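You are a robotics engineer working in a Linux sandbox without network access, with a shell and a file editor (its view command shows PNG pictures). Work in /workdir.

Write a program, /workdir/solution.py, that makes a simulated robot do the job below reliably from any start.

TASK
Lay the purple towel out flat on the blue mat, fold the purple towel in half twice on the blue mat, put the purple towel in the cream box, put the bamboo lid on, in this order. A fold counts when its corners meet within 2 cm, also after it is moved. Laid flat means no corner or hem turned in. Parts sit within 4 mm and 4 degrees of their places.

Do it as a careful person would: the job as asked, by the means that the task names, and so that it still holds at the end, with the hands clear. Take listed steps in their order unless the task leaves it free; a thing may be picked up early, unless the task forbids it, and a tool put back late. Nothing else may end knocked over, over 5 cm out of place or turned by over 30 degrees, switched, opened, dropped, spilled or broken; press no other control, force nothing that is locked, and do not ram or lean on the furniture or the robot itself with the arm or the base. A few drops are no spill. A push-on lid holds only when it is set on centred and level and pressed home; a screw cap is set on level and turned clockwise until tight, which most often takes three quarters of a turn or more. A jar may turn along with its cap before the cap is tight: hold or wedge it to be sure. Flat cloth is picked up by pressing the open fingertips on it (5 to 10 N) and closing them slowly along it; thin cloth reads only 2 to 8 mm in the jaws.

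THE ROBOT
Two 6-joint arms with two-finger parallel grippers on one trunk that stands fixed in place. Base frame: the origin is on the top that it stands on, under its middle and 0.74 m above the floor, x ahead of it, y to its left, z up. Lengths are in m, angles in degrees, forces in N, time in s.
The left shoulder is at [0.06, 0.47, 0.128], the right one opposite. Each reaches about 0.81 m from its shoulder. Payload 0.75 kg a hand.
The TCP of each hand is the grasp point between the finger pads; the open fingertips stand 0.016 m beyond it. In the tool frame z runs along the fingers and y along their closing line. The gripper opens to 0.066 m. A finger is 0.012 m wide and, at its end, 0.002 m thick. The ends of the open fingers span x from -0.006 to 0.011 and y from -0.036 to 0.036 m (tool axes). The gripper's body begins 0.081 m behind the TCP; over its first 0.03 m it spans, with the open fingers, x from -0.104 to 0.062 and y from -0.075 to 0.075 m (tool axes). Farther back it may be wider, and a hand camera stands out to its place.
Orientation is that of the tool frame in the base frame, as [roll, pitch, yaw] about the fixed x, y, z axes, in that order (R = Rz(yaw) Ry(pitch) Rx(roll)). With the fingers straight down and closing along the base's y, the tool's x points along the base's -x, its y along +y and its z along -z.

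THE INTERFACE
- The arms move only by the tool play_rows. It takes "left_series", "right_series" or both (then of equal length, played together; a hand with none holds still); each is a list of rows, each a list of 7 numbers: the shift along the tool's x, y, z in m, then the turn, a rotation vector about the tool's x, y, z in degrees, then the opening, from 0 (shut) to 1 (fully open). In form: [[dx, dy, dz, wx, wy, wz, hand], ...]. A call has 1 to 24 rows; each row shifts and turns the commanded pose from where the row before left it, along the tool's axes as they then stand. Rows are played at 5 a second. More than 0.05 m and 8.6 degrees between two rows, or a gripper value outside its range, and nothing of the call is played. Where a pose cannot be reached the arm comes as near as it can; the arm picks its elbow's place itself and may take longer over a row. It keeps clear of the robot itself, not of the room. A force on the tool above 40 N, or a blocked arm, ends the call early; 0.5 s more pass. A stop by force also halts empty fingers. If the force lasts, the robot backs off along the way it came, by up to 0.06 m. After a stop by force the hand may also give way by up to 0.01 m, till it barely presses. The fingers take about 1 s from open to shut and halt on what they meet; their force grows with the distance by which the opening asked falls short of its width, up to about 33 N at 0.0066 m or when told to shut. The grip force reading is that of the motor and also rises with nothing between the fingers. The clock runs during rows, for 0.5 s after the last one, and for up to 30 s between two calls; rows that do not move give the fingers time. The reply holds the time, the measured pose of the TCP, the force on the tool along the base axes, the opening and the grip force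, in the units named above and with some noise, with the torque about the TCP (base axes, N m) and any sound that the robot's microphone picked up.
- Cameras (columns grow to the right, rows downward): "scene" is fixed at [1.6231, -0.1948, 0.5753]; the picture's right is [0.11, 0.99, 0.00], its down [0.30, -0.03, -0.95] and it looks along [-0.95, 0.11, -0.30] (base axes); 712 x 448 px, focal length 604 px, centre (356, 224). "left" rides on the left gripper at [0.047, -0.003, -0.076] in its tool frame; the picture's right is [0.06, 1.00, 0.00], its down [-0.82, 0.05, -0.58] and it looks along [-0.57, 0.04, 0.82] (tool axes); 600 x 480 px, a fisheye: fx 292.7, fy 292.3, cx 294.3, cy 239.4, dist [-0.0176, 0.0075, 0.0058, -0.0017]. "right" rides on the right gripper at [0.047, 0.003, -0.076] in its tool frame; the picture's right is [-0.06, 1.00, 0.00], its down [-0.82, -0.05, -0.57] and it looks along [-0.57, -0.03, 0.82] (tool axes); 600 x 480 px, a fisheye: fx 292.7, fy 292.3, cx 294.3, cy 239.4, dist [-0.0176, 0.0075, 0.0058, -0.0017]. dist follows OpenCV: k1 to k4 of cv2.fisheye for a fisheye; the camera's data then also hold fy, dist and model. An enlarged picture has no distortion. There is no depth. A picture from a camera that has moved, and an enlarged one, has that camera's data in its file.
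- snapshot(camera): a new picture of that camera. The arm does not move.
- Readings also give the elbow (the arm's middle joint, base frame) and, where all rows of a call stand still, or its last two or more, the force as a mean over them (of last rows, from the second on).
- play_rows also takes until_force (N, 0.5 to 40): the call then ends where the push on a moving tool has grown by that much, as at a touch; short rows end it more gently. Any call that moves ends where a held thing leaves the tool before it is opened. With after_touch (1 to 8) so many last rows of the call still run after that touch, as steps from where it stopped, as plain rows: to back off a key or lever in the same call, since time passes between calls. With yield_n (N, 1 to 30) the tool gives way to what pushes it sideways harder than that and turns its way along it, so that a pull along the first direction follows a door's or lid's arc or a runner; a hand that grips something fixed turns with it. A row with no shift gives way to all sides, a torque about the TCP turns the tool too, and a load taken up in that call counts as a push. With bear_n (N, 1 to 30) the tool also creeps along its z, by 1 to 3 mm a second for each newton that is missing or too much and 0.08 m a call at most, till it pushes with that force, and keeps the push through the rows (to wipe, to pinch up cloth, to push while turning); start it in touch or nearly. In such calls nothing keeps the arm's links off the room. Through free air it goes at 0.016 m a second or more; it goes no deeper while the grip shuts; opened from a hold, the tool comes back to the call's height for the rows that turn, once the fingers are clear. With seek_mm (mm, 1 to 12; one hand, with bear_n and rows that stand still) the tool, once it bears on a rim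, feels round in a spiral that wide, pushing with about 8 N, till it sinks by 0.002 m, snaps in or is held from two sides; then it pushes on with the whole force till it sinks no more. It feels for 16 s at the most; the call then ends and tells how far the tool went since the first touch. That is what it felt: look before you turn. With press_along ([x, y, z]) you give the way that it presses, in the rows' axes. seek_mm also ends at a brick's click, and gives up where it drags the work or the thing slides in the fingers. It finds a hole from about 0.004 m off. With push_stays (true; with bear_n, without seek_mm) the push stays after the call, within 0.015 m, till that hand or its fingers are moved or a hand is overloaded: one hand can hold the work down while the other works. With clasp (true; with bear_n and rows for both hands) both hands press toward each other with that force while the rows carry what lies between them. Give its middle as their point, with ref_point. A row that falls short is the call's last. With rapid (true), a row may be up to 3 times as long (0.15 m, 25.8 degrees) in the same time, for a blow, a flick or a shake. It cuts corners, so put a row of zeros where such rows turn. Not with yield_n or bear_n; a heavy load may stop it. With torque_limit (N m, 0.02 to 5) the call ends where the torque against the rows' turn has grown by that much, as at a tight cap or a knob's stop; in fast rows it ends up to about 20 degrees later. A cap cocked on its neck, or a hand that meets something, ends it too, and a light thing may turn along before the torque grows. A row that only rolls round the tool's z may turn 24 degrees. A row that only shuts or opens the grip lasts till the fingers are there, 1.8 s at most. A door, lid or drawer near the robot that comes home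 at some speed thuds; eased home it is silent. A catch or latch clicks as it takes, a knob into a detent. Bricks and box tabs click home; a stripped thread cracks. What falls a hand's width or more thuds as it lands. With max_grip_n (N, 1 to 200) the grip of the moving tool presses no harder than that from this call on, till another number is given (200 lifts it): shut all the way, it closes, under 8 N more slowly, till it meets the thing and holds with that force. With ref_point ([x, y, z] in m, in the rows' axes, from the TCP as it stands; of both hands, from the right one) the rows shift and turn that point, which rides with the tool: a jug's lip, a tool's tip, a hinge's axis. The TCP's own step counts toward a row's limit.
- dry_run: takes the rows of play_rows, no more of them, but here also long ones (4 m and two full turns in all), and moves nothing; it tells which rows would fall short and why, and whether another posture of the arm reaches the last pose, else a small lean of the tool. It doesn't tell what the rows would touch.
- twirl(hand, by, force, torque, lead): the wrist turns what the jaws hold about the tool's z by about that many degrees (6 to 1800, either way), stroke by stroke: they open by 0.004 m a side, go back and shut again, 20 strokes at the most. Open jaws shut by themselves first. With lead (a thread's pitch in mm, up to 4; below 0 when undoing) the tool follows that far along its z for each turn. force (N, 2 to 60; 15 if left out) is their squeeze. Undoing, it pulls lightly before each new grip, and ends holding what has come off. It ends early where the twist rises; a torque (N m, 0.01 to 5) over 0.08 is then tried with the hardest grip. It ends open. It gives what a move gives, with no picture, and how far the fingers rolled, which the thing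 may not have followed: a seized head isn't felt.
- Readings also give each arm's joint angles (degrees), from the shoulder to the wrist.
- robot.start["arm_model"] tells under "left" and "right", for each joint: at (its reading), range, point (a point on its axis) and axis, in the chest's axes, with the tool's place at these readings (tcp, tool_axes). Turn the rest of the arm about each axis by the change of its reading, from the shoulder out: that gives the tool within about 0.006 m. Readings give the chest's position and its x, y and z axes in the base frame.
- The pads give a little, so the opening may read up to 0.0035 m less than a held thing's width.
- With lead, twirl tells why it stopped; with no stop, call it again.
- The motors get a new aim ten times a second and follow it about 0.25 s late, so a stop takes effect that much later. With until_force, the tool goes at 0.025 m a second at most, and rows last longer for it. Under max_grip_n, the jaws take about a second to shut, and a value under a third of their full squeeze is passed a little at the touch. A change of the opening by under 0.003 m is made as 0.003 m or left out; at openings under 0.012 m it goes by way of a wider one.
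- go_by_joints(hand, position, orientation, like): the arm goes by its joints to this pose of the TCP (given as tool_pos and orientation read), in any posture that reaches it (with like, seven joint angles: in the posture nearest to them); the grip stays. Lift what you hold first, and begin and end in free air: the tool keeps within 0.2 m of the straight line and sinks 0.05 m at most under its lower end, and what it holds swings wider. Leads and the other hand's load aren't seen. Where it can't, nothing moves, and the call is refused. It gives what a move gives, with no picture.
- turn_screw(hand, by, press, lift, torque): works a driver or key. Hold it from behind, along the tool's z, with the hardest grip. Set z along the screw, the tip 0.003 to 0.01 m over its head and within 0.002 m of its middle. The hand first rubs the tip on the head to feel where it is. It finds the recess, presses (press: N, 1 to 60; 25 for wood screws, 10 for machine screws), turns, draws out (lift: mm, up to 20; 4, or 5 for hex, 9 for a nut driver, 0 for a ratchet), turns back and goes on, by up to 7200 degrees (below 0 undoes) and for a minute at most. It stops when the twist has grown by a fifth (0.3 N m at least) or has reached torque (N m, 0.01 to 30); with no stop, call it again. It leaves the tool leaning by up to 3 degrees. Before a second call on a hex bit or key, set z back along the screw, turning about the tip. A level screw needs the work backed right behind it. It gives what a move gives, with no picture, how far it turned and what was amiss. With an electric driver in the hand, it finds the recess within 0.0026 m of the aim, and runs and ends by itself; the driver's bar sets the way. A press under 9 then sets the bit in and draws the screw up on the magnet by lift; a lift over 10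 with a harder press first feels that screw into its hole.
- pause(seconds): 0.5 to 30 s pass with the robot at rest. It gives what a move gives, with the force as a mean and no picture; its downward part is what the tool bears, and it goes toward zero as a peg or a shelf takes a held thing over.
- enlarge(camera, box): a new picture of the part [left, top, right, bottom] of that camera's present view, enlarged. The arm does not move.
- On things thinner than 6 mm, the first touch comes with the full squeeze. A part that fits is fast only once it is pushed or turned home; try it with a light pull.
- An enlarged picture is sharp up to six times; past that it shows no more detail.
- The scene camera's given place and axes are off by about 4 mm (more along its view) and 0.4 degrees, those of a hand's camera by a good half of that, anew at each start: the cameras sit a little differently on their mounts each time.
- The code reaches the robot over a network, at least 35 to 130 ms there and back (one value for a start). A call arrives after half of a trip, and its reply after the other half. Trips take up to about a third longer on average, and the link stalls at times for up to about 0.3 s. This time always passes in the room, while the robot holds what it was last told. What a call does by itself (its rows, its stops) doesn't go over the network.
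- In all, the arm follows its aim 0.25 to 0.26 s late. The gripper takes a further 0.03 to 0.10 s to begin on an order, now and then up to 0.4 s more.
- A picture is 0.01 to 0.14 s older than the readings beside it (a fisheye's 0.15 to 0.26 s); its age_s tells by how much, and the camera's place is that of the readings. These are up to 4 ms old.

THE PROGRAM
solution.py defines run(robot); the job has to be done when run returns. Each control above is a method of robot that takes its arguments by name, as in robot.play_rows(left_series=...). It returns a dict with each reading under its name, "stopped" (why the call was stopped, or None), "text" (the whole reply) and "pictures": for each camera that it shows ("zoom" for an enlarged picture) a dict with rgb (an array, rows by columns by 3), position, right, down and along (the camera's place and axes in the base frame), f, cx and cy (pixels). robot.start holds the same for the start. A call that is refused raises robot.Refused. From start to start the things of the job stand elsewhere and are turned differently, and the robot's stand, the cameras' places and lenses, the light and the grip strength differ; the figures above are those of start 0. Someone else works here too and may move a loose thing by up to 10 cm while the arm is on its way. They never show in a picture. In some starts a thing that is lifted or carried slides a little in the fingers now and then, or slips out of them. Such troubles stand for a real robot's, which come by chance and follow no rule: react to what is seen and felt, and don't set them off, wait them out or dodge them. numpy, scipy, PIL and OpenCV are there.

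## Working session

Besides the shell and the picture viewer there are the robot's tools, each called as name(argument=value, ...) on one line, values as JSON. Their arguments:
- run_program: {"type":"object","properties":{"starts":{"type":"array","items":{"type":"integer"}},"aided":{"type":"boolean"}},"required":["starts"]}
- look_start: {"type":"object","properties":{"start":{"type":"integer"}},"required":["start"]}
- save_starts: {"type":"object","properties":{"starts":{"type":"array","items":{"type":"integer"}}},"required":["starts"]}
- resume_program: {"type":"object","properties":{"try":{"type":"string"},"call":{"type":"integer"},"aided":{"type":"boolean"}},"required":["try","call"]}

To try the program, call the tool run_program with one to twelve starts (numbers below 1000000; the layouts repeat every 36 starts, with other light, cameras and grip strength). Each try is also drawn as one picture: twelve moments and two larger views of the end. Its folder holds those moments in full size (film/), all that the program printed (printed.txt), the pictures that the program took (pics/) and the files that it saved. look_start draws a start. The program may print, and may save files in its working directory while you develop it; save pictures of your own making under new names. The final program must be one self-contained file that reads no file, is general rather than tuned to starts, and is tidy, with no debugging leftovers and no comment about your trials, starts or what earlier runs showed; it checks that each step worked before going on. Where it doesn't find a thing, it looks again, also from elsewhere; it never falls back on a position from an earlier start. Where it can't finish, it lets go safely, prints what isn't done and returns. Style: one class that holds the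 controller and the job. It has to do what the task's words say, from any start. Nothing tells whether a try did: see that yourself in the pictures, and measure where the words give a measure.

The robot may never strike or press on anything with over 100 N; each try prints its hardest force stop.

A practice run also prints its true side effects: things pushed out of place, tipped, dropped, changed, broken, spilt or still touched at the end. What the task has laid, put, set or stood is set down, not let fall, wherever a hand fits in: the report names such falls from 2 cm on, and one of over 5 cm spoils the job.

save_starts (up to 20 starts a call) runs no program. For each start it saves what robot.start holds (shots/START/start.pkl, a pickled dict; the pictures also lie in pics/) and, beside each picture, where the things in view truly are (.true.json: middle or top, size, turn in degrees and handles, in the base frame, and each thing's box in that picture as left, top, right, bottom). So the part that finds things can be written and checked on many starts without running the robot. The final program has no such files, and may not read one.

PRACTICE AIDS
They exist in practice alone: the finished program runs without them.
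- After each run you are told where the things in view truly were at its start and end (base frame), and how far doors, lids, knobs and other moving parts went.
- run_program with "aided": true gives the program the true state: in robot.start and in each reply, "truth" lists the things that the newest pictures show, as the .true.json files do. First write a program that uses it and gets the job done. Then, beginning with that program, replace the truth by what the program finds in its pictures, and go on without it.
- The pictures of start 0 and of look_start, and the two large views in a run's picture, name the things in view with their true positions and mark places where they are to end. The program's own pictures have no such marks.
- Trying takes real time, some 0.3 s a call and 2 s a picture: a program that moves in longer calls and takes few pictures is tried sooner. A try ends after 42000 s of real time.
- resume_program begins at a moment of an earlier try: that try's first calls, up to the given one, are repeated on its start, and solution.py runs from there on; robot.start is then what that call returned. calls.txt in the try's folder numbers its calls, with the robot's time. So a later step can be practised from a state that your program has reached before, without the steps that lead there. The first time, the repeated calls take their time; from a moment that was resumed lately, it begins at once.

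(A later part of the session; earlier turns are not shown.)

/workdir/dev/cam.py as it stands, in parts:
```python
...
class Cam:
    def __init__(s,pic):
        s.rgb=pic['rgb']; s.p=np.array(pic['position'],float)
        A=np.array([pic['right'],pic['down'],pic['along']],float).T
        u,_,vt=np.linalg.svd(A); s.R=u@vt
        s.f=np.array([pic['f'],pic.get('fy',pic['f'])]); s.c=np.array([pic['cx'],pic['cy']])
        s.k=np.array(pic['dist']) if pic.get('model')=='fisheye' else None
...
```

```bash
cd /workdir; cat > dev/core.py <<'EOF'
from types import SimpleNamespace

import cv2
import numpy as np
from scipy.optimize import least_squares
from scipy.spatial.transform import Rotation

HANDS = ("left", "right")
SHOULDER = {"left": np.array([0.06, 0.47, 0.128]), "right": np.array([0.06, -0.47, 0.128])}
UPPER_ARM, FOREARM, WRIST_TO_TCP, TCP_TO_TIP = 0.3059, 0.3, 0.2, 0.016
FULL_OPENING = 0.066
FINGERS_DOWN = np.diag([-1.0, 1.0, -1.0])

MAT_HALF = np.array([0.185, 0.23])
GRID_HALF, GRID_STEP = np.array([0.16, 0.2]), 0.04
TABLE_TINT = np.array([-0.075, -0.035])


# ---------------------------------------------------------------- geometry
# A hand's pose is [x, y, z, yaw, lean_x, lean_y]: the point between its fingertips, the heading
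# of its camera (the jaws close across it), and how far the fingers are swung toward +x and +y.

def rotation(vector):
    return Rotation.from_rotvec(np.asarray(vector, float)).as_matrix()


def turn(degrees):
    return rotation([0, 0, np.radians(degrees)])


def heading(degrees):
    return np.array([np.cos(np.radians(degrees)), np.sin(np.radians(degrees))])


def bearing(vector):
    return float(np.degrees(np.arctan2(vector[1], vector[0])))


def wrap(degrees, period=360.0):
    return (degrees + period / 2) % period - period / 2


def unit(vector):
    return vector / (np.linalg.norm(vector, axis=-1, keepdims=True) + 1e-12)


def across(vector):
    return np.array([-vector[1], vector[0]])


def axes_of(pose):
    return rotation(np.radians([pose[5], -pose[4], 0])) @ turn(pose[3]) @ FINGERS_DOWN


def pose_of(hand, tip, axes):
    lean = unit(axes[:2, 2]) * np.degrees(np.arccos(np.clip(-axes[2, 2], -1, 1)))
    upright = rotation(np.radians([lean[1], -lean[0], 0])).T @ axes
    arm = bearing(tip - SHOULDER[hand])
    return np.array([*tip, arm + wrap(bearing(-upright[:, 0]) - arm), *lean])


def within_reach(hand, pose):
    """Whether the arm gets to the pose with some room to spare in every joint."""
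    axes = axes_of(pose)
    wrist = pose[:3] - (WRIST_TO_TCP + TCP_TO_TIP) * axes[:, 2] - SHOULDER[hand]
    span = np.linalg.norm(wrist)
    if not 0.2 < span < 0.588:
        return False
    rise = np.arcsin(wrist[2] / span)
    upper = rise + np.arccos((UPPER_ARM**2 + span**2 - FOREARM**2) / (2 * UPPER_ARM * span))
    fore = rise - np.arccos((FOREARM**2 + span**2 - UPPER_ARM**2) / (2 * FOREARM * span))
    local = (turn(bearing(wrist)) @ rotation([0, -fore, 0])).T @ axes
    bend = np.degrees(np.arccos(np.clip(local[0, 2], -1, 1)))
    roll = np.degrees(np.arctan2(local[0, 1], -local[0, 0]))
    return bool(np.degrees(upper) > 13 and 12 < bend < 119 and abs(roll) < 166)


def leaned(hand, point, yaw, level=True, least=0.0):
    """The most upright pose that reaches the point, or None. Level: both fingertips stay equally high."""
    out = unit(np.asarray(point[:2]) - SHOULDER[hand][:2])
    yaw = bearing(out) + wrap(yaw - bearing(out))
    way = heading(yaw) * np.sign(heading(yaw) @ out + 1e-9) if level else out
    for lean in np.arange(least, 35 if level else 95, 2.0):
        pose = np.array([*point, yaw, *(way * lean)])
        if within_reach(hand, pose):
            return pose
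    return None


# ---------------------------------------------------------------- pictures

def make_view(picture, cast=(0.0, 0.0)):
    """A picture with its camera, its log brightness and its red and blue tints against green."""
    u, _, vt = np.linalg.svd(np.array([picture["right"], picture["down"], picture["along"]]).T)
    logs = np.log(cv2.GaussianBlur(picture["rgb"].astype(np.float32), (0, 0), 1.0) + 4)
    return SimpleNamespace(
        rgb=picture["rgb"], at=np.array(picture["position"], float), axes=u @ vt,
        focal=np.array([picture["f"], picture.get("fy", picture["f"])]),
        centre=np.array([picture["cx"], picture["cy"]]),
        fisheye=np.array(picture["dist"]) if picture.get("model") == "fisheye" else None,
        light=logs[..., 1], red=logs[..., 0] - logs[..., 1] - np.float32(cast[0]),
        blue=logs[..., 2] - logs[..., 1] - np.float32(cast[1]))


def lens_gain(view, angle):
    return np.polyval([*view.fisheye[::-1], 1.0], np.minimum(angle**2, 2.5))


def project(view, points):
    local = (np.asarray(points, float) - view.at) @ view.axes
    if view.fisheye is None:
        return local[..., :2] / np.maximum(local[..., 2:], 1e-6) * view.focal + view.centre
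    angle = np.arctan2(np.linalg.norm(local[..., :2], axis=-1, keepdims=True), local[..., 2:])
    return unit(local[..., :2]) * angle * lens_gain(view, angle) * view.focal + view.centre


def rays(view, pixels):
    flat = (np.asarray(pixels, float) - view.centre) / view.focal
    if view.fisheye is None:
        return unit(np.concatenate([flat, np.ones_like(flat[..., :1])], -1)) @ view.axes.T
    angle = radius = np.linalg.norm(flat, axis=-1, keepdims=True)
    for _ in range(4):
        angle = radius / lens_gain(view, angle)
    return np.concatenate([unit(flat) * np.sin(angle), np.cos(angle)], -1) @ view.axes.T


def on_level(view, pixels, height=0.0):
    """Where the pixels' rays meet a level plane (x, y)."""
    ray = rays(view, pixels)
    return view.at[:2] + ray[..., :2] * (height - view.at[2]) / np.minimum(ray[..., 2:], -1e-3)


def sample(image, pixels):
    """The image's values at an array of pixels; 0 outside it."""
    pixels = np.asarray(pixels, np.float32)
    flat = pixels.reshape(-1, 2)
    rows = np.zeros((len(flat) // 1024 + 1, 1024, 2), np.float32)
    rows.reshape(-1, 2)[:len(flat)] = flat
    values = cv2.remap(image.astype(np.float32), rows, None, cv2.INTER_LINEAR)
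    return values.reshape(-1, *image.shape[2:])[:len(flat)].reshape(*pixels.shape[:-1], *image.shape[2:])


def morph(mask, operation, size):
    disc = cv2.getStructuringElement(cv2.MORPH_ELLIPSE, (size, size))
    return cv2.morphologyEx(mask.astype(np.uint8), operation, disc) > 0


def lit(view, share):
    return view.light > np.percentile(view.light[::4, ::4], 95) + np.log(share)


def mat_mask(view):
    mask = (view.blue - view.red > 0.15) & (view.red < 0.1 * view.blue) & (view.blue > 0.06) & lit(view, 0.3)
    return morph(morph(mask, cv2.MORPH_CLOSE, 3), cv2.MORPH_OPEN, 5)


def table_mask(view):
    mask = np.hypot(view.red - TABLE_TINT[0], view.blue - TABLE_TINT[1]) < 0.05
    return morph(mask & lit(view, 0.45), cv2.MORPH_OPEN, 3)


def towel_mask(view):
    mask = (view.red > 0.03) & (view.red > 0.17 * view.blue) & (view.blue > 0.07) & (view.red + view.blue > 0.15)
    bright = view.light + view.blue > np.percentile(view.light[::4, ::4], 95) + np.log(0.42)
    return morph(mask & bright, cv2.MORPH_OPEN, 3)


def colour_cast(view):
    """How far this camera's rendering of the table top lies from the table's own tint."""
    x, y = np.meshgrid(np.arange(0.05, 0.55, 0.006), np.arange(-0.6, 0.6, 0.006))
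    pixels = project(view, np.stack([x, y, 0 * x], -1))
    tints = sample(np.dstack([view.red, view.blue]), pixels)[sample(lit(view, 0.55), pixels) > 0.99]
    tint = TABLE_TINT
    for radius in (0.09, 0.06, 0.04, 0.03):
        near = tints[np.linalg.norm(tints - tint, axis=1) < radius]
        if len(near) < 100:
            return np.zeros(2)
        tint = np.median(near, axis=0)
    return tint - TABLE_TINT


def crests(response, normal, where):
    """Sub-pixel maxima of a response along its normals: rows of x, y, normal x, normal y."""
    y, x = np.nonzero(where)
    at, normal = np.stack([x, y], -1), normal[y, x]
    before, here, after = sample(response, at - normal), response[y, x], sample(response, at + normal)
    shift = 0.5 * (before - after) / np.minimum(before - 2 * here + after, -1e-9)
    return np.hstack([at + normal * shift[:, None], normal])[(here >= before) & (here > after)]


def edges(image, where, least):
    slope = np.dstack([cv2.Sobel(image, -1, 1, 0), cv2.Sobel(image, -1, 0, 1)]) / 8
    size = np.linalg.norm(slope, axis=-1)
    return crests(size, unit(slope), where & (size > least))


def mat_marks(view):
    """Points on the mat's outline and on its printed lines."""
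    mat = mat_mask(view)
    grey = view.rgb[..., 0].astype(np.float32) + view.rgb[..., 1]
    border = morph(mat, cv2.MORPH_DILATE, 9) & morph(table_mask(view), cv2.MORPH_DILATE, 9)
    outline = edges(cv2.GaussianBlur(grey, (0, 0), 1.2), border, 8)
    smooth = cv2.GaussianBlur(np.log(grey + 8), (0, 0), 1.5)
    xx, xy, yy = (cv2.Sobel(smooth, -1, *order) / 4 for order in ((2, 0), (1, 1), (0, 2)))
    ridge, angle = np.hypot((xx - yy) / 2, xy) - (xx + yy) / 2, 0.5 * np.arctan2(-2 * xy, yy - xx)
    inside = morph(mat, cv2.MORPH_ERODE, 9) & (ridge > 0.006)
    return outline, crests(ridge, np.dstack([np.cos(angle), np.sin(angle)]), inside)


def thin(rows, most):
    return rows[::len(rows) // most + 1]


def move_view(view, pivot, error):
    """The view with its camera shifted by error[:3] and turned about the pivot by error[3:]."""
    spin = rotation(error[3:6])
    return SimpleNamespace(**{**vars(view), "at": pivot + error[:3] + spin @ (view.at - pivot), "axes": spin @ view.axes})


def fit_to_mat(view, pivot, guess, mat, spread=(0.003, 0.02)):
    """The camera's error (shift, turn about the pivot) that puts the mat's lines in their places, or None."""
    outline, lines = mat_marks(view)
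    marks = np.vstack([thin(outline, 400), thin(lines, 1200)])
    printed = np.arange(len(marks)) >= len(thin(outline, 400))
    to_mat = turn(mat[2]).T
    seen = move_view(view, pivot, guess)
    spot = (on_level(seen, marks[:, :2]) - mat[:2]) @ to_mat[:2, :2].T
    along = marks[:, :2] + marks[:, [3, 2]] * [-1, 1]
    run = unit((on_level(seen, along) - mat[:2]) @ to_mat[:2, :2].T - spot)
    keep = (np.abs(spot) < MAT_HALF + 0.05).all(1) & (np.abs(run).max(1) > 0.95) & (rays(seen, marks[:, :2])[:, 2] < -0.3)
    if keep.sum() < 120:
        return None
    ray, printed = rays(view, marks[keep, :2]), printed[keep]
    sheet = unit(np.cross(ray, rays(view, along[keep])))
    fixed = np.abs(run[keep]).argmin(1)
    index = np.arange(len(ray))
    scale = np.repeat(spread, 3)

    def slant(spin):
        misses = (sheet @ (to_mat @ rotation(spin)).T)[index, 1 - fixed]
        return np.concatenate([misses / 0.05, 3 * (spin - guess[3:]) / scale[3:] / 3])

    def misses(error):
        spin = rotation(error[3:])
        eye = to_mat @ (pivot + error[:3] + spin @ (view.at - pivot) - [*mat[:2], 0])
        way = ray @ (to_mat @ spin).T
        side, down = way[index, fixed], np.minimum(way[:, 2], -1e-3)
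        place = eye[fixed] - side * eye[2] / down
        line = np.clip(np.round(place / GRID_STEP) * GRID_STEP, -GRID_HALF[fixed], GRID_HALF[fixed])
        offset = np.where(printed, line, np.sign(place) * MAT_HALF[fixed]) - eye[fixed]
        return (side * eye[2] + down * offset) / np.hypot(offset, eye[2]) * view.focal[0]

    def cost(error, width):
        miss = misses(error) / width
        return np.concatenate([np.sign(miss) * np.sqrt(np.log1p(miss**2)) / 2, (error - guess) / scale])

    results = []
    upright = least_squares(slant, guess[3:], loss="soft_l1", x_scale=0.01).x
    for error in (guess, np.concatenate([guess[:3], upright])):
        for width in (6.0, 2.0, 0.8):
            error = least_squares(cost, error, args=(width,), x_scale=scale, max_nfev=12, ftol=1e-3).x
        good = np.abs(misses(error)) < 1.2
        results.append((good.mean(), min((good & (fixed == 0)).sum(), (good & (fixed == 1)).sum()), error))
        if good.mean() > 0.75:
            break
    share, weaker, error = max(results, key=lambda result: result[0])
    view.fit = (share, weaker, len(ray))
    sound = share > 0.5 and weaker > 30 and np.linalg.norm(error[:3]) < 0.02 and np.linalg.norm(error[3:]) < 0.2
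    return error if sound else None
EOF
cat > dev/t_fit.py <<'EOF'
exec(open('dev/core.py').read())
import pickle,time
np.set_printoptions(precision=4,suppress=True,linewidth=200)
for s,m in ((0,[.335,.105,0]),(3,[.335,.055,0]),(5,[.335,.105,0])):
    cast={}
    for i,e in enumerate([e for e in pickle.load(open(f'runs/004_start{s}/log.pkl','rb')) if e[0]=='snap'][:19]):
        h=e[1];r=e[5]
        if h not in cast: cast[h]=colour_cast(make_view(e[3])); print(cast[h])
        t=time.time();v=make_view(e[3],cast[h]); v.fit=(0,0,0)
        tcp=np.array(r[h+'_tool_pos'])
        x=fit_to_mat(v,tcp,np.zeros(6),np.array(m),(.004,.06))
        print(s,i,h,tcp,*(('dtcp',(x[:3]*1000).round(1),'rot',np.degrees(x[3:6]).round(1)) if x is not None else [None]),np.round(v.fit,2),np.round(r[h+'_joint angles']).astype(int)[[0,1,3,4,5,6]],round(time.time()-t,2))
EOF
python3 dev/t_fit.py
```

```text
[0.0075 0.0016]
0 0 left [0.3336 0.1577 0.2467] dtcp [-0.6  5.4  0.2] rot [ 2.2 -0.7  1.7] [   0.86  514.   1216.  ] [49 12 70  0 99 48] 0.16
0 1 left [0.4074 0.1558 0.2475] dtcp [-0.8  4.1  0.2] rot [ 2.8 -0.1  1.9] [   0.88  544.   1244.  ] [ 38  39  29  11 125  44] 0.13
0 2 left [0.4199 0.2019 0.0934] dtcp [-0.1  3.5  1.8] rot [1.9 0.2 1.2] [   0.89  567.   1325.  ] [38 20 89 -3 69 38] 0.13
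0 3 left [0.3267 0.107  0.0428] dtcp [0.8 4.6 0.8] rot [ 1.8 -0.7  0.9] [   0.84  433.   1170.  ] [56 24 93 -5 61 57] 0.12
0 4 left [0.3277 0.1076 0.0413] dtcp [4.1 3.6 0.7] rot [ 1.8 -0.7  1.2] [   0.78  407.   1191.  ] [ 56  24  93  -5  60 -32] 0.14
0 5 left [ 0.325  -0.0059  0.0373] dtcp [ 2.2  5.1 -2.6] rot [ 2.1 -0.1  0.7] [   0.68  282.   1009.  ] [ 59  32  82   8  48 -36] 0.15
0 6 left [0.3188 0.2025 0.1386] dtcp [0.2 2.  0.1] rot [ 2.  -0.5  1. ] [   0.91  468.   1254.  ] [ 48   3 104  -4  71 138] 0.12
0 7 left [0.233  0.2067 0.0188] dtcp [1.8 4.9 0.5] rot [ 1.8 -0.6  1.1] [  0.75 331.   938.  ] [ 60   5 128  -6  45  65] 0.15
0 8 left [0.2461 0.1908 0.0197] dtcp [2.7 3.9 0.2] rot [ 1.7 -0.7  0.5] [  0.82 334.   943.  ] [ 59   8 123  -7  47  56] 0.13
0 9 left [0.383  0.2082 0.2982] dtcp [ 1.5  3.6 -0.1] rot [ 2.3 -0.4  2.3] [   0.94  482.   1194.  ] [ 39  24  43  -1 124  -6] 0.12
[ 0.0451 -0.012 ]
0 10 right [ 0.3037 -0.0509  0.2482] dtcp [ 1.2  0.1 -0.1] rot [-2.1 -2.2  2.5] [   0.89  484.   1239.  ] [ 60  31  41   1 110  15] 0.14
0 11 right [ 0.304  -0.0215  0.1255] dtcp [2.5 0.9 2. ] rot [-2.2 -2.4  4. ] [   0.84  433.   1076.  ] [61 33 61  0 87 62] 0.13
0 12 right [ 0.3022 -0.0049  0.0882] dtcp [0.9 2.3 0. ] rot [-1.9 -2.3  3.7] [   0.89  478.   1245.  ] [ 62  38  59   0  84 -27] 0.13
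0 13 right [0.3025 0.095  0.0488] dtcp [-2.7  3.5 -1.1] rot [-1.7 -3.4  4.2] [   0.87  370.   1003.  ] [ 63  44  59  13  56 -31] 0.11
0 14 right [ 0.4463 -0.0018  0.0831] dtcp [0.2 4.1 2.9] rot [-3.2 -2.3  3.6] [   0.9  464.  1247. ] [ 57  48  45 -21  75  59] 0.12
0 15 right [0.4167 0.0489 0.028 ] dtcp [-2.1  4.1  0.3] rot [-3.1 -2.7  4.2] [  0.8 253.  818. ] [56 45 64 -4 44  9] 0.11
0 16 right [0.3069 0.0502 0.2328] dtcp [ 0.8  2.9 -0.5] rot [-2.3 -3.3  2.6] [   0.95  493.   1270.  ] [65 32 46 -2 81  6] 0.13
0 17 right [ 0.3652 -0.2472  0.2485] None [  0.89 318.   805.  ] [36  5 80  0 97 36] 0.13
0 18 right [ 0.3307 -0.4888  0.2206] None [0 0 0] [ -4 -16 108   0  89  -4] 0.09
[ 0.0316 -0.058 ]
3 0 left [0.3348 0.1084 0.2483] dtcp [-0.2  5.4  1.3] rot [0.3 1.1 0.8] [   0.91  555.   1227.  ] [ 53  21  57   0 103  52] 0.13
3 1 left [0.3852 0.1025 0.2474] dtcp [-0.9  6.9 -5.1] rot [1.8 2.6 0.5] [   0.89  555.   1265.  ] [ 46  43  20   8 124  50] 0.12
3 2 left [0.4073 0.1525 0.0961] dtcp [-0.3  3.   1.2] rot [0.1 1.6 1.1] [   0.94  543.   1183.  ] [45 22 86 -8 67 47] 0.12
3 3 left [0.3184 0.063  0.0321] dtcp [1.5 5.5 1.8] rot [0.4 1.  1.2] [   0.91  476.   1186.  ] [ 61  29  87 -10  61  65] 0.12
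3 4 left [0.3196 0.0607 0.0321] dtcp [-0.3  7.9  0.9] rot [0.5 1.3 1.6] [   0.87  442.   1191.  ] [ 61  30  86 -11  61 -23] 0.1
3 5 left [ 0.3191 -0.0573  0.0289] dtcp [ 0.7 10.   0.7] rot [0.9 1.6 1.2] [  0.82 330.   985.  ] [ 64  40  71  -1  49 -27] 0.1
3 6 left [0.3006 0.1538 0.1299] dtcp [3.4 6.  0.3] rot [0.5 1.1 1.2] [   0.94  530.   1296.  ] [ 57   7 101 -10  68 150] 0.11
3 7 left [0.2305 0.1549 0.017 ] dtcp [2.4 5.2 0.9] rot [0.6 0.7 1.6] [  0.89 411.   940.  ] [ 67  11 120 -14  45  79] 0.1
3 8 left [0.2384 0.1466 0.0188] dtcp [3.8 4.  1. ] rot [ 2.3  0.9 -2.8] [  0.92 371.   883.  ] [ 67  13 117 -15  47  68] 0.11
3 9 left [0.3755 0.1826 0.2975] dtcp [-0.7  4.2  0.1] rot [0.2 1.3 0.9] [   0.95  480.   1185.  ] [ 41  26  41   2 123   3] 0.11
[ 0.0245 -0.0196]
3 10 right [ 0.3034 -0.0524  0.2506] dtcp [-0.8  3.2  0.7] rot [-1.  -3.5  3. ] [   0.92  539.   1420.  ] [ 60  30  42   0 110  15] 0.12
3 11 right [ 0.3051 -0.0232  0.1253] dtcp [0.8 5.5 3.4] rot [-1.5 -3.6  5.3] [   0.86  474.   1157.  ] [61 33 62  0 86 61] 0.13
3 12 right [ 0.3035 -0.0064  0.0893] dtcp [-1.9  4.7  1.4] rot [-1.2 -3.4  4.3] [   0.93  563.   1316.  ] [ 62  38  60   0  84 -27] 0.12
3 13 right [0.3039 0.0937 0.049 ] dtcp [-6.4  4.2  2.1] rot [-1.7 -5.1  5.3] [   0.91  429.   1053.  ] [ 63  44  60  13  56 -32] 0.12
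3 14 right [ 0.4477 -0.0029  0.0852] dtcp [-2.8 10.6  6. ] rot [-2.8 -3.4  5.2] [   0.93  540.   1398.  ] [ 57  48  46 -21  74  60] 0.13
3 15 right [0.4174 0.0471 0.0281] dtcp [-6.2 10.9  2.5] rot [-2.6 -4.6  5.7] [  0.83 241.   882.  ] [56 44 65 -4 43  9] 0.11
3 16 right [0.3063 0.0482 0.2313] dtcp [-0.   5.5  1.6] rot [-1.2 -4.8  3.2] [   0.96  576.   1345.  ] [65 31 48 -2 80  6] 0.12
3 17 right [ 0.3653 -0.2495  0.2472] dtcp [3.3 4.  0.6] rot [-3.1 -3.   4.7] [   0.93  442.   1068.  ] [36  4 81  0 96 35] 0.13
3 18 right [ 0.355  -0.526   0.2199] None [0 0 0] [-11 -11 103   0  88 -11] 0.07
[ 0.0375 -0.0269]
5 0 left [0.3315 0.1588 0.2505] dtcp [-0.5 -4.4 -0.8] rot [-3.3  0.1 -3.8] [   0.9  550.  1284. ] [49 12 70  0 99 48] 0.12
5 1 left [0.4077 0.156  0.2515] dtcp [ 3.3 -3.7  3.8] rot [-4.9 -1.8 -3.2] [   0.9  528.  1215. ] [ 38  39  27  11 126  44] 0.16
5 2 left [0.4201 0.205  0.0931] dtcp [ 2.9 -6.2  5. ] rot [-2.9  0.2 -2.5] [   0.89  540.   1221.  ] [38 19 90 -3 69 38] 0.12
5 3 left [0.3214 0.1125 0.0393] dtcp [ 3.4 -3.3  2.1] rot [-2.7  0.4 -2.3] [   0.91  470.   1137.  ] [56 23 95 -5 60 58] 0.1
5 4 left [0.3229 0.1117 0.0402] dtcp [ -3.8 -10.3  -0.8] rot [-2.7  0.  -1.5] [   0.88  511.   1168.  ] [ 56  23  95  -5  60 -32] 0.12
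5 5 left [ 0.3265 -0.0045  0.0368] dtcp [-1.4 -7.9  4.9] rot [-2.2 -1.3 -1.6] [   0.84  465.   1170.  ] [ 59  32  83   7  47 -36] 0.11
5 6 left [0.3173 0.2077 0.1394] dtcp [-4.4 -1.3 -1.2] rot [-2.9 -0.  -3.3] [   0.91  570.   1391.  ] [ 48   2 105  -4  70 138] 0.12
5 7 left [0.2298 0.2098 0.0181] dtcp [ 0.9 -5.9  0.8] rot [-2.4  0.5 -0.8] [   0.87  448.   1062.  ] [ 60   5 129  -7  45  65] 0.12
5 8 left [0.2293 0.2068 0.0168] dtcp [-0.6 -6.5 -0.5] rot [-2.4  0.6 -2. ] [   0.88  409.   1016.  ] [ 60   6 127  -7  47  61] 0.12
5 9 left [0.3824 0.2085 0.2982] None [   0.85  402.   1248.  ] [ 39  23  45   0 122  -5] 0.12
[-0.0479  0.036 ]
5 10 right [ 0.302  -0.05    0.2489] dtcp [-7.3  4.   0.7] rot [ 3.3  1.8 -4.2] [   0.92  542.   1246.  ] [ 60  30  42   0 109  15] 0.12
5 11 right [ 0.3012 -0.0198  0.1213] dtcp [-5.8  3.2  4.9] rot [ 3.4  1.9 -4.5] [   0.89  515.   1228.  ] [62 33 61  0 86 61] 0.13
5 12 right [ 0.301  -0.004   0.0879] dtcp [-7.2  4.4  0.6] rot [ 3.3  2.  -6.7] [   0.92  537.   1197.  ] [ 63  38  59   0  84 -27] 0.12
5 13 right [0.3012 0.0955 0.0509] dtcp [-1.1  0.5  9.3] rot [ 2.5  3.3 -5.6] [   0.89  489.   1125.  ] [ 64  44  59  13  57 -31] 0.11
5 14 right [ 0.4487 -0.0012  0.0836] dtcp [-8.   4.2 -1.5] rot [ 5.4  1.8 -3.2] [   0.94  570.   1315.  ] [ 57  48  45 -21  74  59] 0.09
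5 15 right [0.4148 0.0487 0.0294] dtcp [-0.7  0.4  3.8] rot [ 4.8  3.1 -6. ] [  0.86 326.   819.  ] [57 44 65 -5 44  9] 0.12
5 16 right [0.3023 0.0501 0.231 ] dtcp [-4.1  3.8 -0.3] rot [ 4.2  3.4 -4.3] [   0.95  557.   1196.  ] [66 31 48 -2 79  6] 0.14
5 17 right [ 0.3673 -0.249   0.2463] dtcp [-4.6  8.6  1.9] rot [ 4.  -0.2 -4.2] [   0.92  469.   1209.  ] [36  5 80  0 96 35] 0.17
5 18 right [ 0.3722 -0.4807  0.2187] None [  0.73 170.   541.  ] [ -2  -8 101   0  89  -2] 0.16
```

```bash
cd /workdir; cat > dev/t_tips.py <<'EOF'
exec(open('dev/core.py').read())
exec('def sheet'+open('dev/cam.py').read().split('def sheet')[1])
import pickle,os
np.set_printoptions(precision=4,suppress=True,linewidth=200)
ims=[]
for i in (0,1,3,5,6,9):
    d=pickle.load(open(f'shots/{i}/start.pkl','rb'))
    h='left'
    v=make_view(d['pictures'][h]); p=np.array(d[h+'_tool_pos']);R=Rotation.from_euler('xyz',d[h+'_orientation'],degrees=True).as_matrix()
    print(i,R.T@(v.at-p),(R.T@v.axes)[:,2],v.focal,v.centre)
    im=cv2.resize(v.rgb[150:240,160:430],None,fx=3,fy=3,interpolation=cv2.INTER_CUBIC)
    im=(255*(im/255.)**.6).astype(np.uint8)
    for y in (-.033,.033):
        for x in (-.006,0,.006):
            q=(project(v,p+R@[x,y,.016])-[160,150]+.5)*3
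            cv2.circle(im,tuple(q.astype(int)),2,(255,0,0),-1)
    ims.append(im)
sheet(ims,2,'view/a.png')
EOF
python3 dev/t_tips.py
```

```text
0 [ 0.047  -0.0019 -0.0751] [-0.5743  0.0351  0.8179] [292.7 292.3] [294.3 239.4]
1 [ 0.0473 -0.0034 -0.0754] [-0.5745  0.0342  0.8178] [292.7 292.3] [294.3 239.4]
3 [ 0.047  -0.0039 -0.0754] [-0.5752  0.0346  0.8173] [292.7 292.3] [294.3 239.4]
5 [ 0.0488 -0.0024 -0.0747] [-0.5742  0.035   0.818 ] [292.7 292.3] [294.3 239.4]
6 [ 0.0462 -0.0031 -0.0755] [-0.574   0.0341  0.8182] [292.7 292.3] [294.3 239.4]
9 [ 0.0474 -0.0022 -0.0755] [-0.5731  0.0341  0.8188] [292.7 292.3] [294.3 239.4]
```

View /workdir/view/a.png

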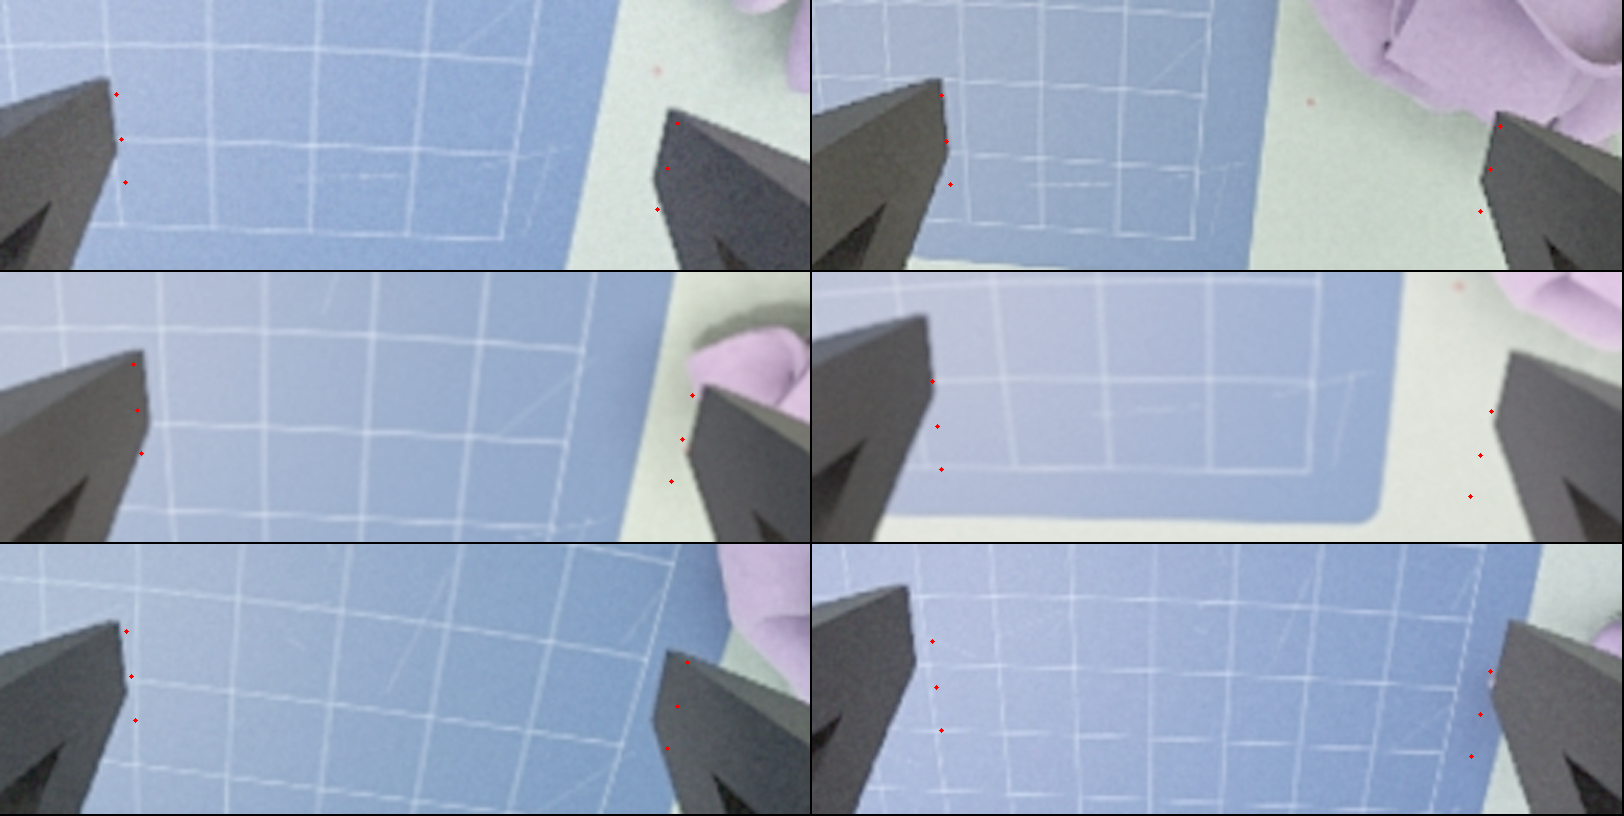

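```bash
cd /workdir; cat >> dev/core.py <<'EOF'


def mount_shift(view, tcp, axes):
    """The camera's true place against its given one (tool axes), from the open fingers' outer corners."""
    corners = np.array([[FINGER_CORNER[0], side * FINGER_CORNER[1], TCP_TO_TIP] for side in (-1, 1)])
    expected = project(view, tcp + corners @ axes.T)
    dark = ~lit(view, 0.48) & (np.hypot(view.red, view.blue) < 0.16)
    count, labels = cv2.connectedComponents(morph(dark, cv2.MORPH_OPEN, 3).astype(np.uint8))
    found = []
    for side, pixel in zip((-1, 1), expected):
        x, y = (pixel + [side * 55, 55]).astype(int)
        rows, columns = np.nonzero(labels == max(np.bincount(labels[y - 15:y + 15, x - 15:x + 15].ravel(), minlength=2)[1:].argmax() + 1, 1))
        points = np.stack([columns, rows], -1)
        points = points[np.linalg.norm(points - pixel, axis=1) < 50]
        if len(points) < 200:
            return None
        found.append(points[np.argsort(points @ [side * 0.6, 0.8])[:4]].mean(0))
    sight = rays(view, np.array(found)) @ axes
    eye = (view.at - tcp) @ axes
    normal = np.eye(3) - sight[:, :, None] * sight[:, None, :]
    shift = np.linalg.solve(normal.sum(0), np.einsum("nij,nj->i", normal, corners - eye))
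    miss = np.abs(np.einsum("nij,nj->ni", normal, corners - eye - shift)).max()
    view.miss = miss
    return shift if miss < 0.0012 and np.linalg.norm(shift) < 0.012 else None
EOF
sed -i 's/^FULL_OPENING = 0.066/FULL_OPENING = 0.066\nFINGER_CORNER = (0.008, 0.033)/' dev/core.py
cat > dev/t_tips.py <<'EOF'
exec(open('dev/core.py').read())
import pickle,os
np.set_printoptions(precision=1,suppress=True,linewidth=200)
for h in HANDS:
  S=[]
  for i in sorted(map(int,os.listdir('shots'))):
    d=pickle.load(open(f'shots/{i}/start.pkl','rb'))
    v=make_view(d['pictures'][h]); p=np.array(d[h+'_tool_pos']);R=Rotation.from_euler('xyz',d[h+'_orientation'],degrees=True).as_matrix()
    v.miss=-1;s=mount_shift(v,p,R)
    if s is not None:S.append(s*1000)
    else: print(h,i,'fail',v.miss)
  print(h,len(S),np.mean(S,0),np.median(S,0),np.std(S,0))
for s in (0,3,5):
    for i,e in enumerate([e for e in pickle.load(open(f'runs/004_start{s}/log.pkl','rb')) if e[0]=='snap']):
        h=e[1];d=e[5];v=make_view(e[3]); p=np.array(d[h+'_tool_pos']);R=Rotation.from_euler('xyz',d[h+'_orientation'],degrees=True).as_matrix()
        x=mount_shift(v,p,R); print(h[0],None if x is None else x*1000,end=' ')
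    print()
EOF
python3 dev/t_tips.py
```

```text
left 18 fail -1
left 27 fail -1
left 38 [-1.2  0.   2.8] [-0.5  0.1  2.6] [2.4 1.2 2.9]
right 3 fail 0.0018250277567119274
right 7 fail 0.002998425874870885
right 12 fail 0.0025683374044175055
right 13 fail 0.0013511338463108686
right 14 fail -1
right 15 fail 0.0032435134579081775
right 17 fail 0.0019298968064363287
right 18 fail 0.0016602690124748161
right 19 fail -1
right 20 fail 0.007298069853870091
right 21 fail -1
right 22 fail 0.0018553369167791395
right 23 fail -1
right 24 fail 0.0015563062191004595
right 25 fail 0.0038242835262879264
right 26 fail -1
right 30 fail -1
right 33 fail -1
right 35 fail -1
right 73 fail -1
right 20 [-0.1  0.5  0.2] [ 0.5  0.6 -0.5] [1.9 1.5 2.6]
l [0.9 1.2 3.5] l [-0.5 -0.   6.5] l None l None l None l None l [1.3 2.9 6. ] l None l None l [-0.3  0.9  4. ] r [-2.   0.2  3.3] r [-1.5  0.4  2.8] r None r None r [-1.6  0.3  2.6] r None r [-2.6  0.1  3.5] r [-1.8  0.5  2.7] r [-1.3  0.2  3. ] r None 
l [ 0.4 -1.4  2.4] l [ 0.5 -1.4  2.7] l [ 0.1 -1.7  2.8] l None l None l None l [-0.3 -1.8  3.1] l None l None l [ 0.6 -1.7  3.3] r [-0.5  1.   4.6] r None r None r None r [-0.9  0.7  2.3] r None r None r [-2.3  1.5  3.6] r [0.5 0.5 4.1] r None 
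l [-6.6 -0.2  3.9] l [-5.9 -0.1  4.3] l None l None l None l None l [-4.6 -0.2  4.6] l None l None l [-6.7  0.4  4.2] r [-1.5  0.3  5.7] r None r None r None r None r None r [0.1 0.3 3.8] r [-0.5 -0.5  4. ] r [-0.  -0.1  3.3] r None 
```

```bash
cd /workdir; sed -i 's/^FINGER_CORNER = .*/FINGER_CORNER = (0.0075, 0.034)/' dev/core.py; python3 - <<'EOF'
import re
s=open('/workdir/dev/core.py').read()
old=s[s.index("    results = []\n"):s.index("    view.fit = (share")]
new='''    results = []
    upright = np.concatenate([guess[:3], least_squares(slant, guess[3:], loss="soft_l1", x_scale=0.01).x])
    swing = GRID_STEP / max(pivot[2], 0.15)
    for start in [guess, upright] + [upright + [0, 0, 0, a * swing, b * swing, 0] for a, b in ((.6, 0), (-.6, 0), (0, .6), (0, -.6))]:
        error = start
        for width in (6.0, 2.0, 0.8):
            error = least_squares(cost, error, args=(width,), x_scale=scale, max_nfev=12, ftol=1e-3).x
        good = np.abs(misses(error)) < 1.2
        if np.linalg.norm(error[:3]) < 0.018 and np.linalg.norm(error[3:]) < 0.2:
            results.append((good.mean(), min((good & (fixed == 0)).sum(), (good & (fixed == 1)).sum()), error))
            if good.mean() > 0.7:
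                break
    share, weaker, error = max(results, key=lambda result: result[0], default=(0, 0, None))
'''
s=s.replace(old,new)
s=s.replace('''    sound = share > 0.5 and weaker > 30 and np.linalg.norm(error[:3]) < 0.02 and np.linalg.norm(error[3:]) < 0.2
    return error if sound else None''','''    return error if share > 0.5 and weaker > 30 else None''')
s=s.replace("3 * (spin - guess[3:]) / scale[3:] / 3","(spin - guess[3:]) / scale[3:]")
open('/workdir/dev/core.py','w').write(s)
EOF
python3 dev/t_fit.py | grep -E "None|^0 17|^5 9"; python3 dev/t_tips.py | grep -E "^(left|right) [0-9]+ \["
cat > dev/job0.py <<'EOF'


def read_pose(reading, hand):
    axes = Rotation.from_euler("xyz", reading[hand + "_orientation"], degrees=True).as_matrix()
    return np.array(reading[hand + "_tool_pos"], float), axes


def with_sag(hand, tcp, axes):
    """The aim that lets the soft arm come to rest at this pose."""
    out = tcp[:2] - SHOULDER[hand][:2]
    return tcp + [0, 0, 0.055 * out @ out], rotation([*across(out) * -0.058, 0]) @ axes


class TowelJob:
    def __init__(self, robot):
        self.robot = robot
        self.reading = robot.start
        self.error = {hand: np.zeros(6) for hand in HANDS}
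        self.calibrated = set()
        self.grip = {hand: 1.0 for hand in HANDS}
        self.mounts = {hand: [] for hand in HANDS}
        self.cast = {}
        self.mat = None

    # ------------------------------------------------------------ moving

    def pose(self, hand):
        tcp, axes = read_pose(self.reading, hand)
        axes = rotation(self.error[hand][3:]) @ axes
        return pose_of(hand, tcp + self.error[hand][:3] + TCP_TO_TIP * axes[:, 2], axes)

    def aim(self, hand, pose):
        axes = axes_of(pose)
        tcp = pose[:3] - TCP_TO_TIP * axes[:, 2] - self.error[hand][:3]
        return with_sag(hand, tcp, rotation(-self.error[hand][3:]) @ axes)

    def play(self, paths, **options):
        """Play poses with the grip as a seventh number, one a row; False if a call was stopped."""
        series = {}
        for hand, path in paths.items():
            tcp, axes = self.aim(hand, self.pose(hand))
            series[hand] = []
            for pose in path:
                next_tcp, next_axes = self.aim(hand, pose)
                spin = Rotation.from_matrix(axes.T @ next_axes).as_rotvec(degrees=True)
                series[hand].append([float(value) for value in (*(next_tcp - tcp) @ axes, *spin, pose[6])])
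                tcp, axes = next_tcp, next_axes
        for first in range(0, len(series[hand]), 24):
            rows = {hand + "_series": rows[first:first + 24] for hand, rows in series.items()}
            self.reading = self.robot.play_rows(**rows, **options)
            self.grip.update({hand: rows[first:first + 24][-1][6] for hand, rows in series.items()})
            if self.reading["stopped"]:
                return False
        return True

    def move(self, ways, grip=None, step=0.04, **options):
        """Lead each hand through its list of poses; the hands pass their waypoints together."""
        last = {hand: np.append(self.pose(hand), self.grip[hand] if grip is None else grip) for hand in ways}
        paths = {hand: [] for hand in ways}
        for goals in zip(*ways.values()):
            goals = {hand: np.append(goal, last[hand][6])[:7] for hand, goal in zip(ways, goals)}
            changes = [goals[hand] - last[hand] for hand in ways]
            count = 1 + int(max(max(np.linalg.norm(change[:3]) / step,
                                    (abs(change[3]) + np.linalg.norm(change[4:6])) / 8) for change in changes))
            for hand in ways:
                paths[hand] += list(np.linspace(last[hand], goals[hand], count + 1)[1:])
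            last = goals
        return self.play(paths, **options)

    def set_grip(self, hands, grip, rows=1, sink=0.0, **options):
        paths = {}
        for hand in hands:
            pose = self.pose(hand)
            paths[hand] = np.linspace([*pose, self.grip[hand]], [*pose - [0, 0, sink, 0, 0, 0], grip], rows + 1)[1:]
        return self.play(paths, **options)

    # ------------------------------------------------------------ looking

    def picture(self, camera):
        picture = self.robot.snapshot(camera=camera)["pictures"][camera]
        if camera not in self.cast:
            self.cast[camera] = colour_cast(make_view(picture))
        return make_view(picture, self.cast[camera])

    def look(self, hand):
        """A picture of the hand's camera, in its true place as far as the mat's lines show it."""
        view = self.picture(hand)
        tcp, axes = read_pose(self.reading, hand)
        if self.reading[hand + "_opening"] > 0.0655 and tcp[2] > 0.1:
            shift = mount_shift(view, tcp, axes)
            if shift is not None:
                self.mounts[hand].append(shift)
        if self.mounts[hand]:
            view.at = view.at + axes @ np.median(self.mounts[hand], axis=0)
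        spread = (0.003, 0.02) if hand in self.calibrated else (0.004, 0.06)
        error = fit_to_mat(view, tcp, self.error[hand], self.mat, spread)
        if error is not None:
            self.error[hand] = error
            self.calibrated.add(hand)
        view.exact = error is not None
        return move_view(view, tcp, self.error[hand])
EOF
cat > dev/devjob.py <<'EOF'


import os, sys, time, pickle, re
np.set_printoptions(precision=4, suppress=True, linewidth=220)
START = int(re.search(r'start(\d+)', os.getcwd()).group(1))
LOG = open('log.txt', 'w', buffering=1)
def say(*a): print(*a, file=LOG)
class Spy:
    def __init__(s, robot):
        s._r = robot; s.start = robot.start; s.Refused = robot.Refused; s.n = 0; s.truth = robot.start.get('truth'); s.calls = []; s.tag = ''
    def __getattr__(s, name):
        def f(**k):
            t = time.time(); r = getattr(s._r, name)(**k); s.n += 1
            if r.get('truth'): s.truth = r['truth']
            s.calls.append((name, k, {a: b for a, b in r.items() if a not in ('pictures', 'text')}))
            if name == 'play_rows':
                hs = [h for h in HANDS if h + '_series' in k]
                say(f'#{s.n} t{r["t"]} w{time.time()-t:.0f} n{len(k[hs[0]+"_series"])}', *[f"|{h[0]} {r[h+'_tool_pos']} {r[h+'_orientation']} F{r[h+'_contact_force']} o{r[h+'_opening']} g{r[h+'_finger_force']}" for h in hs], (r['stopped'] or '')[:90],
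                    *[l[:200] for l in r['text'].split('\n') if 'reach' in l or 'sound' in l or 'hear' in l])
            return r
        return f
class Dev(TowelJob):
    def __init__(s, robot):
        super().__init__(Spy(robot)); s.views = []
    def thing(s, name='purple towel'):
        return [t for t in s.robot.truth if t['name'] == name][-1]
    def corners(s): return np.array(s.thing()['own_corners'])
    def tw(s, tag=''):
        try: t = s.thing()
        except Exception: return
        say('   TOWEL', tag, t['own_corners'], 'open', t['lies_open'], 'top', t['top_z'], {k: v for k, v in t.items() if k not in ('own_corners', 'lies_open', 'top_z', 'corners', 'name', 'box')})
    def look(s, hand, *a, **k):
        v = super().look(hand, *a, **k)
        say(f'#{s.robot.n} look', hand, len(s.views), v.exact, np.round(getattr(v, 'fit', 0), 2), (s.error[hand][:3] * 1000).round(1), np.degrees(s.error[hand][3:]).round(1), 'pose', s.pose(hand).round(3))
        s.keep(hand, v); return v
    def keep(s, name, v):
        s.views.append(dict(name=name, call=s.robot.n, rgb=v.rgb, at=v.at, axes=v.axes, focal=v.focal, centre=v.centre, fisheye=v.fisheye, cast=s.cast.get(name, (0, 0)), truth=s.robot.truth,
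                            poses={h: s.pose(h) for h in HANDS}, mat=s.mat, reading={a: b for a, b in s.reading.items() if a not in ('pictures', 'text')}, error={h: s.error[h].copy() for h in HANDS}))
    def scene(s):
        v = s.picture('scene'); say(f'#{s.robot.n} scene', len(s.views)); s.keep('scene', v); return v
    def state(s): return {k: v for k, v in vars(s).items() if k not in ('robot', 'views', 'reading')}
    def mark(s, name):
        say('MARK', name, s.robot.n); pickle.dump(s.state(), open(f'state_{name}.pkl', 'wb'))
    def save(s): pickle.dump((s.views, s.robot.calls), open('log.pkl', 'wb'))
def run(robot):
    j = Dev(robot)
    try: experiment(j)
    except Exception:
        import traceback; traceback.print_exc(); traceback.print_exc(file=LOG)
    j.save()
EOF
cat > dev/e1.py <<'EOF'
def P(h,xy,z,yaw,level=True,least=0):
    p=leaned(h,np.array([xy[0],xy[1],z]),yaw,level,least)
    assert p is not None,(h,xy,z,yaw)
    return p
def pinch(j,h,xy,yaw,press=.006,width=1.):
    j.move({h:[P(h,xy,.09,yaw),P(h,xy,.05,yaw)]},grip=width); j.look(h)
    j.move({h:[P(h,xy,.012,yaw)]})
    j.move({h:[P(h,xy,-press,yaw)]},step=.008); say('pressed',j.pose(h),xy)
    j.set_grip([h],0,8); say('closed',j.pose(h))
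    j.move({h:[P(h,xy,.05,yaw)]},grip=0); j.look(h); j.tw('pinched')
def experiment(j):
    j.mat=np.array([*j.thing('blue mat')['top'][:2],0]); mx,my=j.mat[:2]
    j.look('left')
    j.move({'left':[P('left',[mx,my+.22],.27,0)],'right':[P('right',[.28,-.2],.22,60)]}); j.look('left'); j.look('right')
    c=j.corners()[1]; d=unit(c[:2]-j.thing()['centre'][:2])
    pinch(j,'left',c[:2]-.025*d,bearing(d))
    top=P('left',[.33,.05],.47,0,False)
    j.move({'left':[P('left',[.35,.33],.3,0,False),P('left',[.35,.2],.47,0,False),top]}); j.scene(); j.tw('hang')
    j.move({'left':[P('left',[.33,.1],.42,10,False),P('left',[.33,.25],.25,30,False),P('left',[.33,.42],.06,60,False)]}); j.look('right'); j.scene(); j.tw('laid'); j.mark('tail')
    c=j.corners()[3]; d=unit(c[:2]-j.thing()['centre'][:2])
    pinch(j,'right',c[:2]-.025*d,bearing(-d))
    a,b=j.pose('left'),j.pose('right')
    j.move({'left':[P('left',[.3,.38],.15,90,False),P('left',[.17,.33],.27,90,False)],'right':[P('right',[.3,.0],.15,90,False),P('right',[.17,-.06],.27,90,False)]}); j.scene(); j.tw('diag')
    j.move({'left':[P('left',[.2,.38],.21,90,False),P('left',[.42,.39],.02,90,False)],'right':[P('right',[.2,-.02],.21,90,False),P('right',[.42,-.01],.02,90,False)]}); j.scene(); j.tw('diag laid'); j.mark('diag')
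    j.set_grip(['right'],.5,2)
    j.move({'right':[P('right',[.42,-.02],.08,90,False),P('right',[.3,-.02],.25,70,False)]}); j.set_grip(['right'],1); j.look('right'); j.tw('end')
EOF
cat dev/core.py dev/job0.py dev/devjob.py dev/e1.py > solution.py
```

```text
0 17 right [ 0.3652 -0.2472  0.2485] dtcp [2.9 1.  1.6] rot [-3.  -1.6  3.3] [  0.89 317.   805.  ] [36  5 80  0 97 36] 0.14
0 18 right [ 0.3307 -0.4888  0.2206] None [0 0 0] [ -4 -16 108   0  89  -4] 0.08
3 18 right [ 0.355  -0.526   0.2199] None [0 0 0] [-11 -11 103   0  88 -11] 0.06
5 9 left [0.3824 0.2085 0.2982] dtcp [-1.  -8.5 -6.4] rot [-3.6 -0.3 -3.6] [   0.96  540.   1248.  ] [ 39  23  45   0 122  -5] 0.16
left 39 [-0.6 -0.1  0.3] [ 0.1 -0.  -0.1] [2.5 1.2 3. ]
right 20 [ 0.6  0.6 -2.6] [ 1.2  0.7 -3.2] [2.  1.5 2.6]
```

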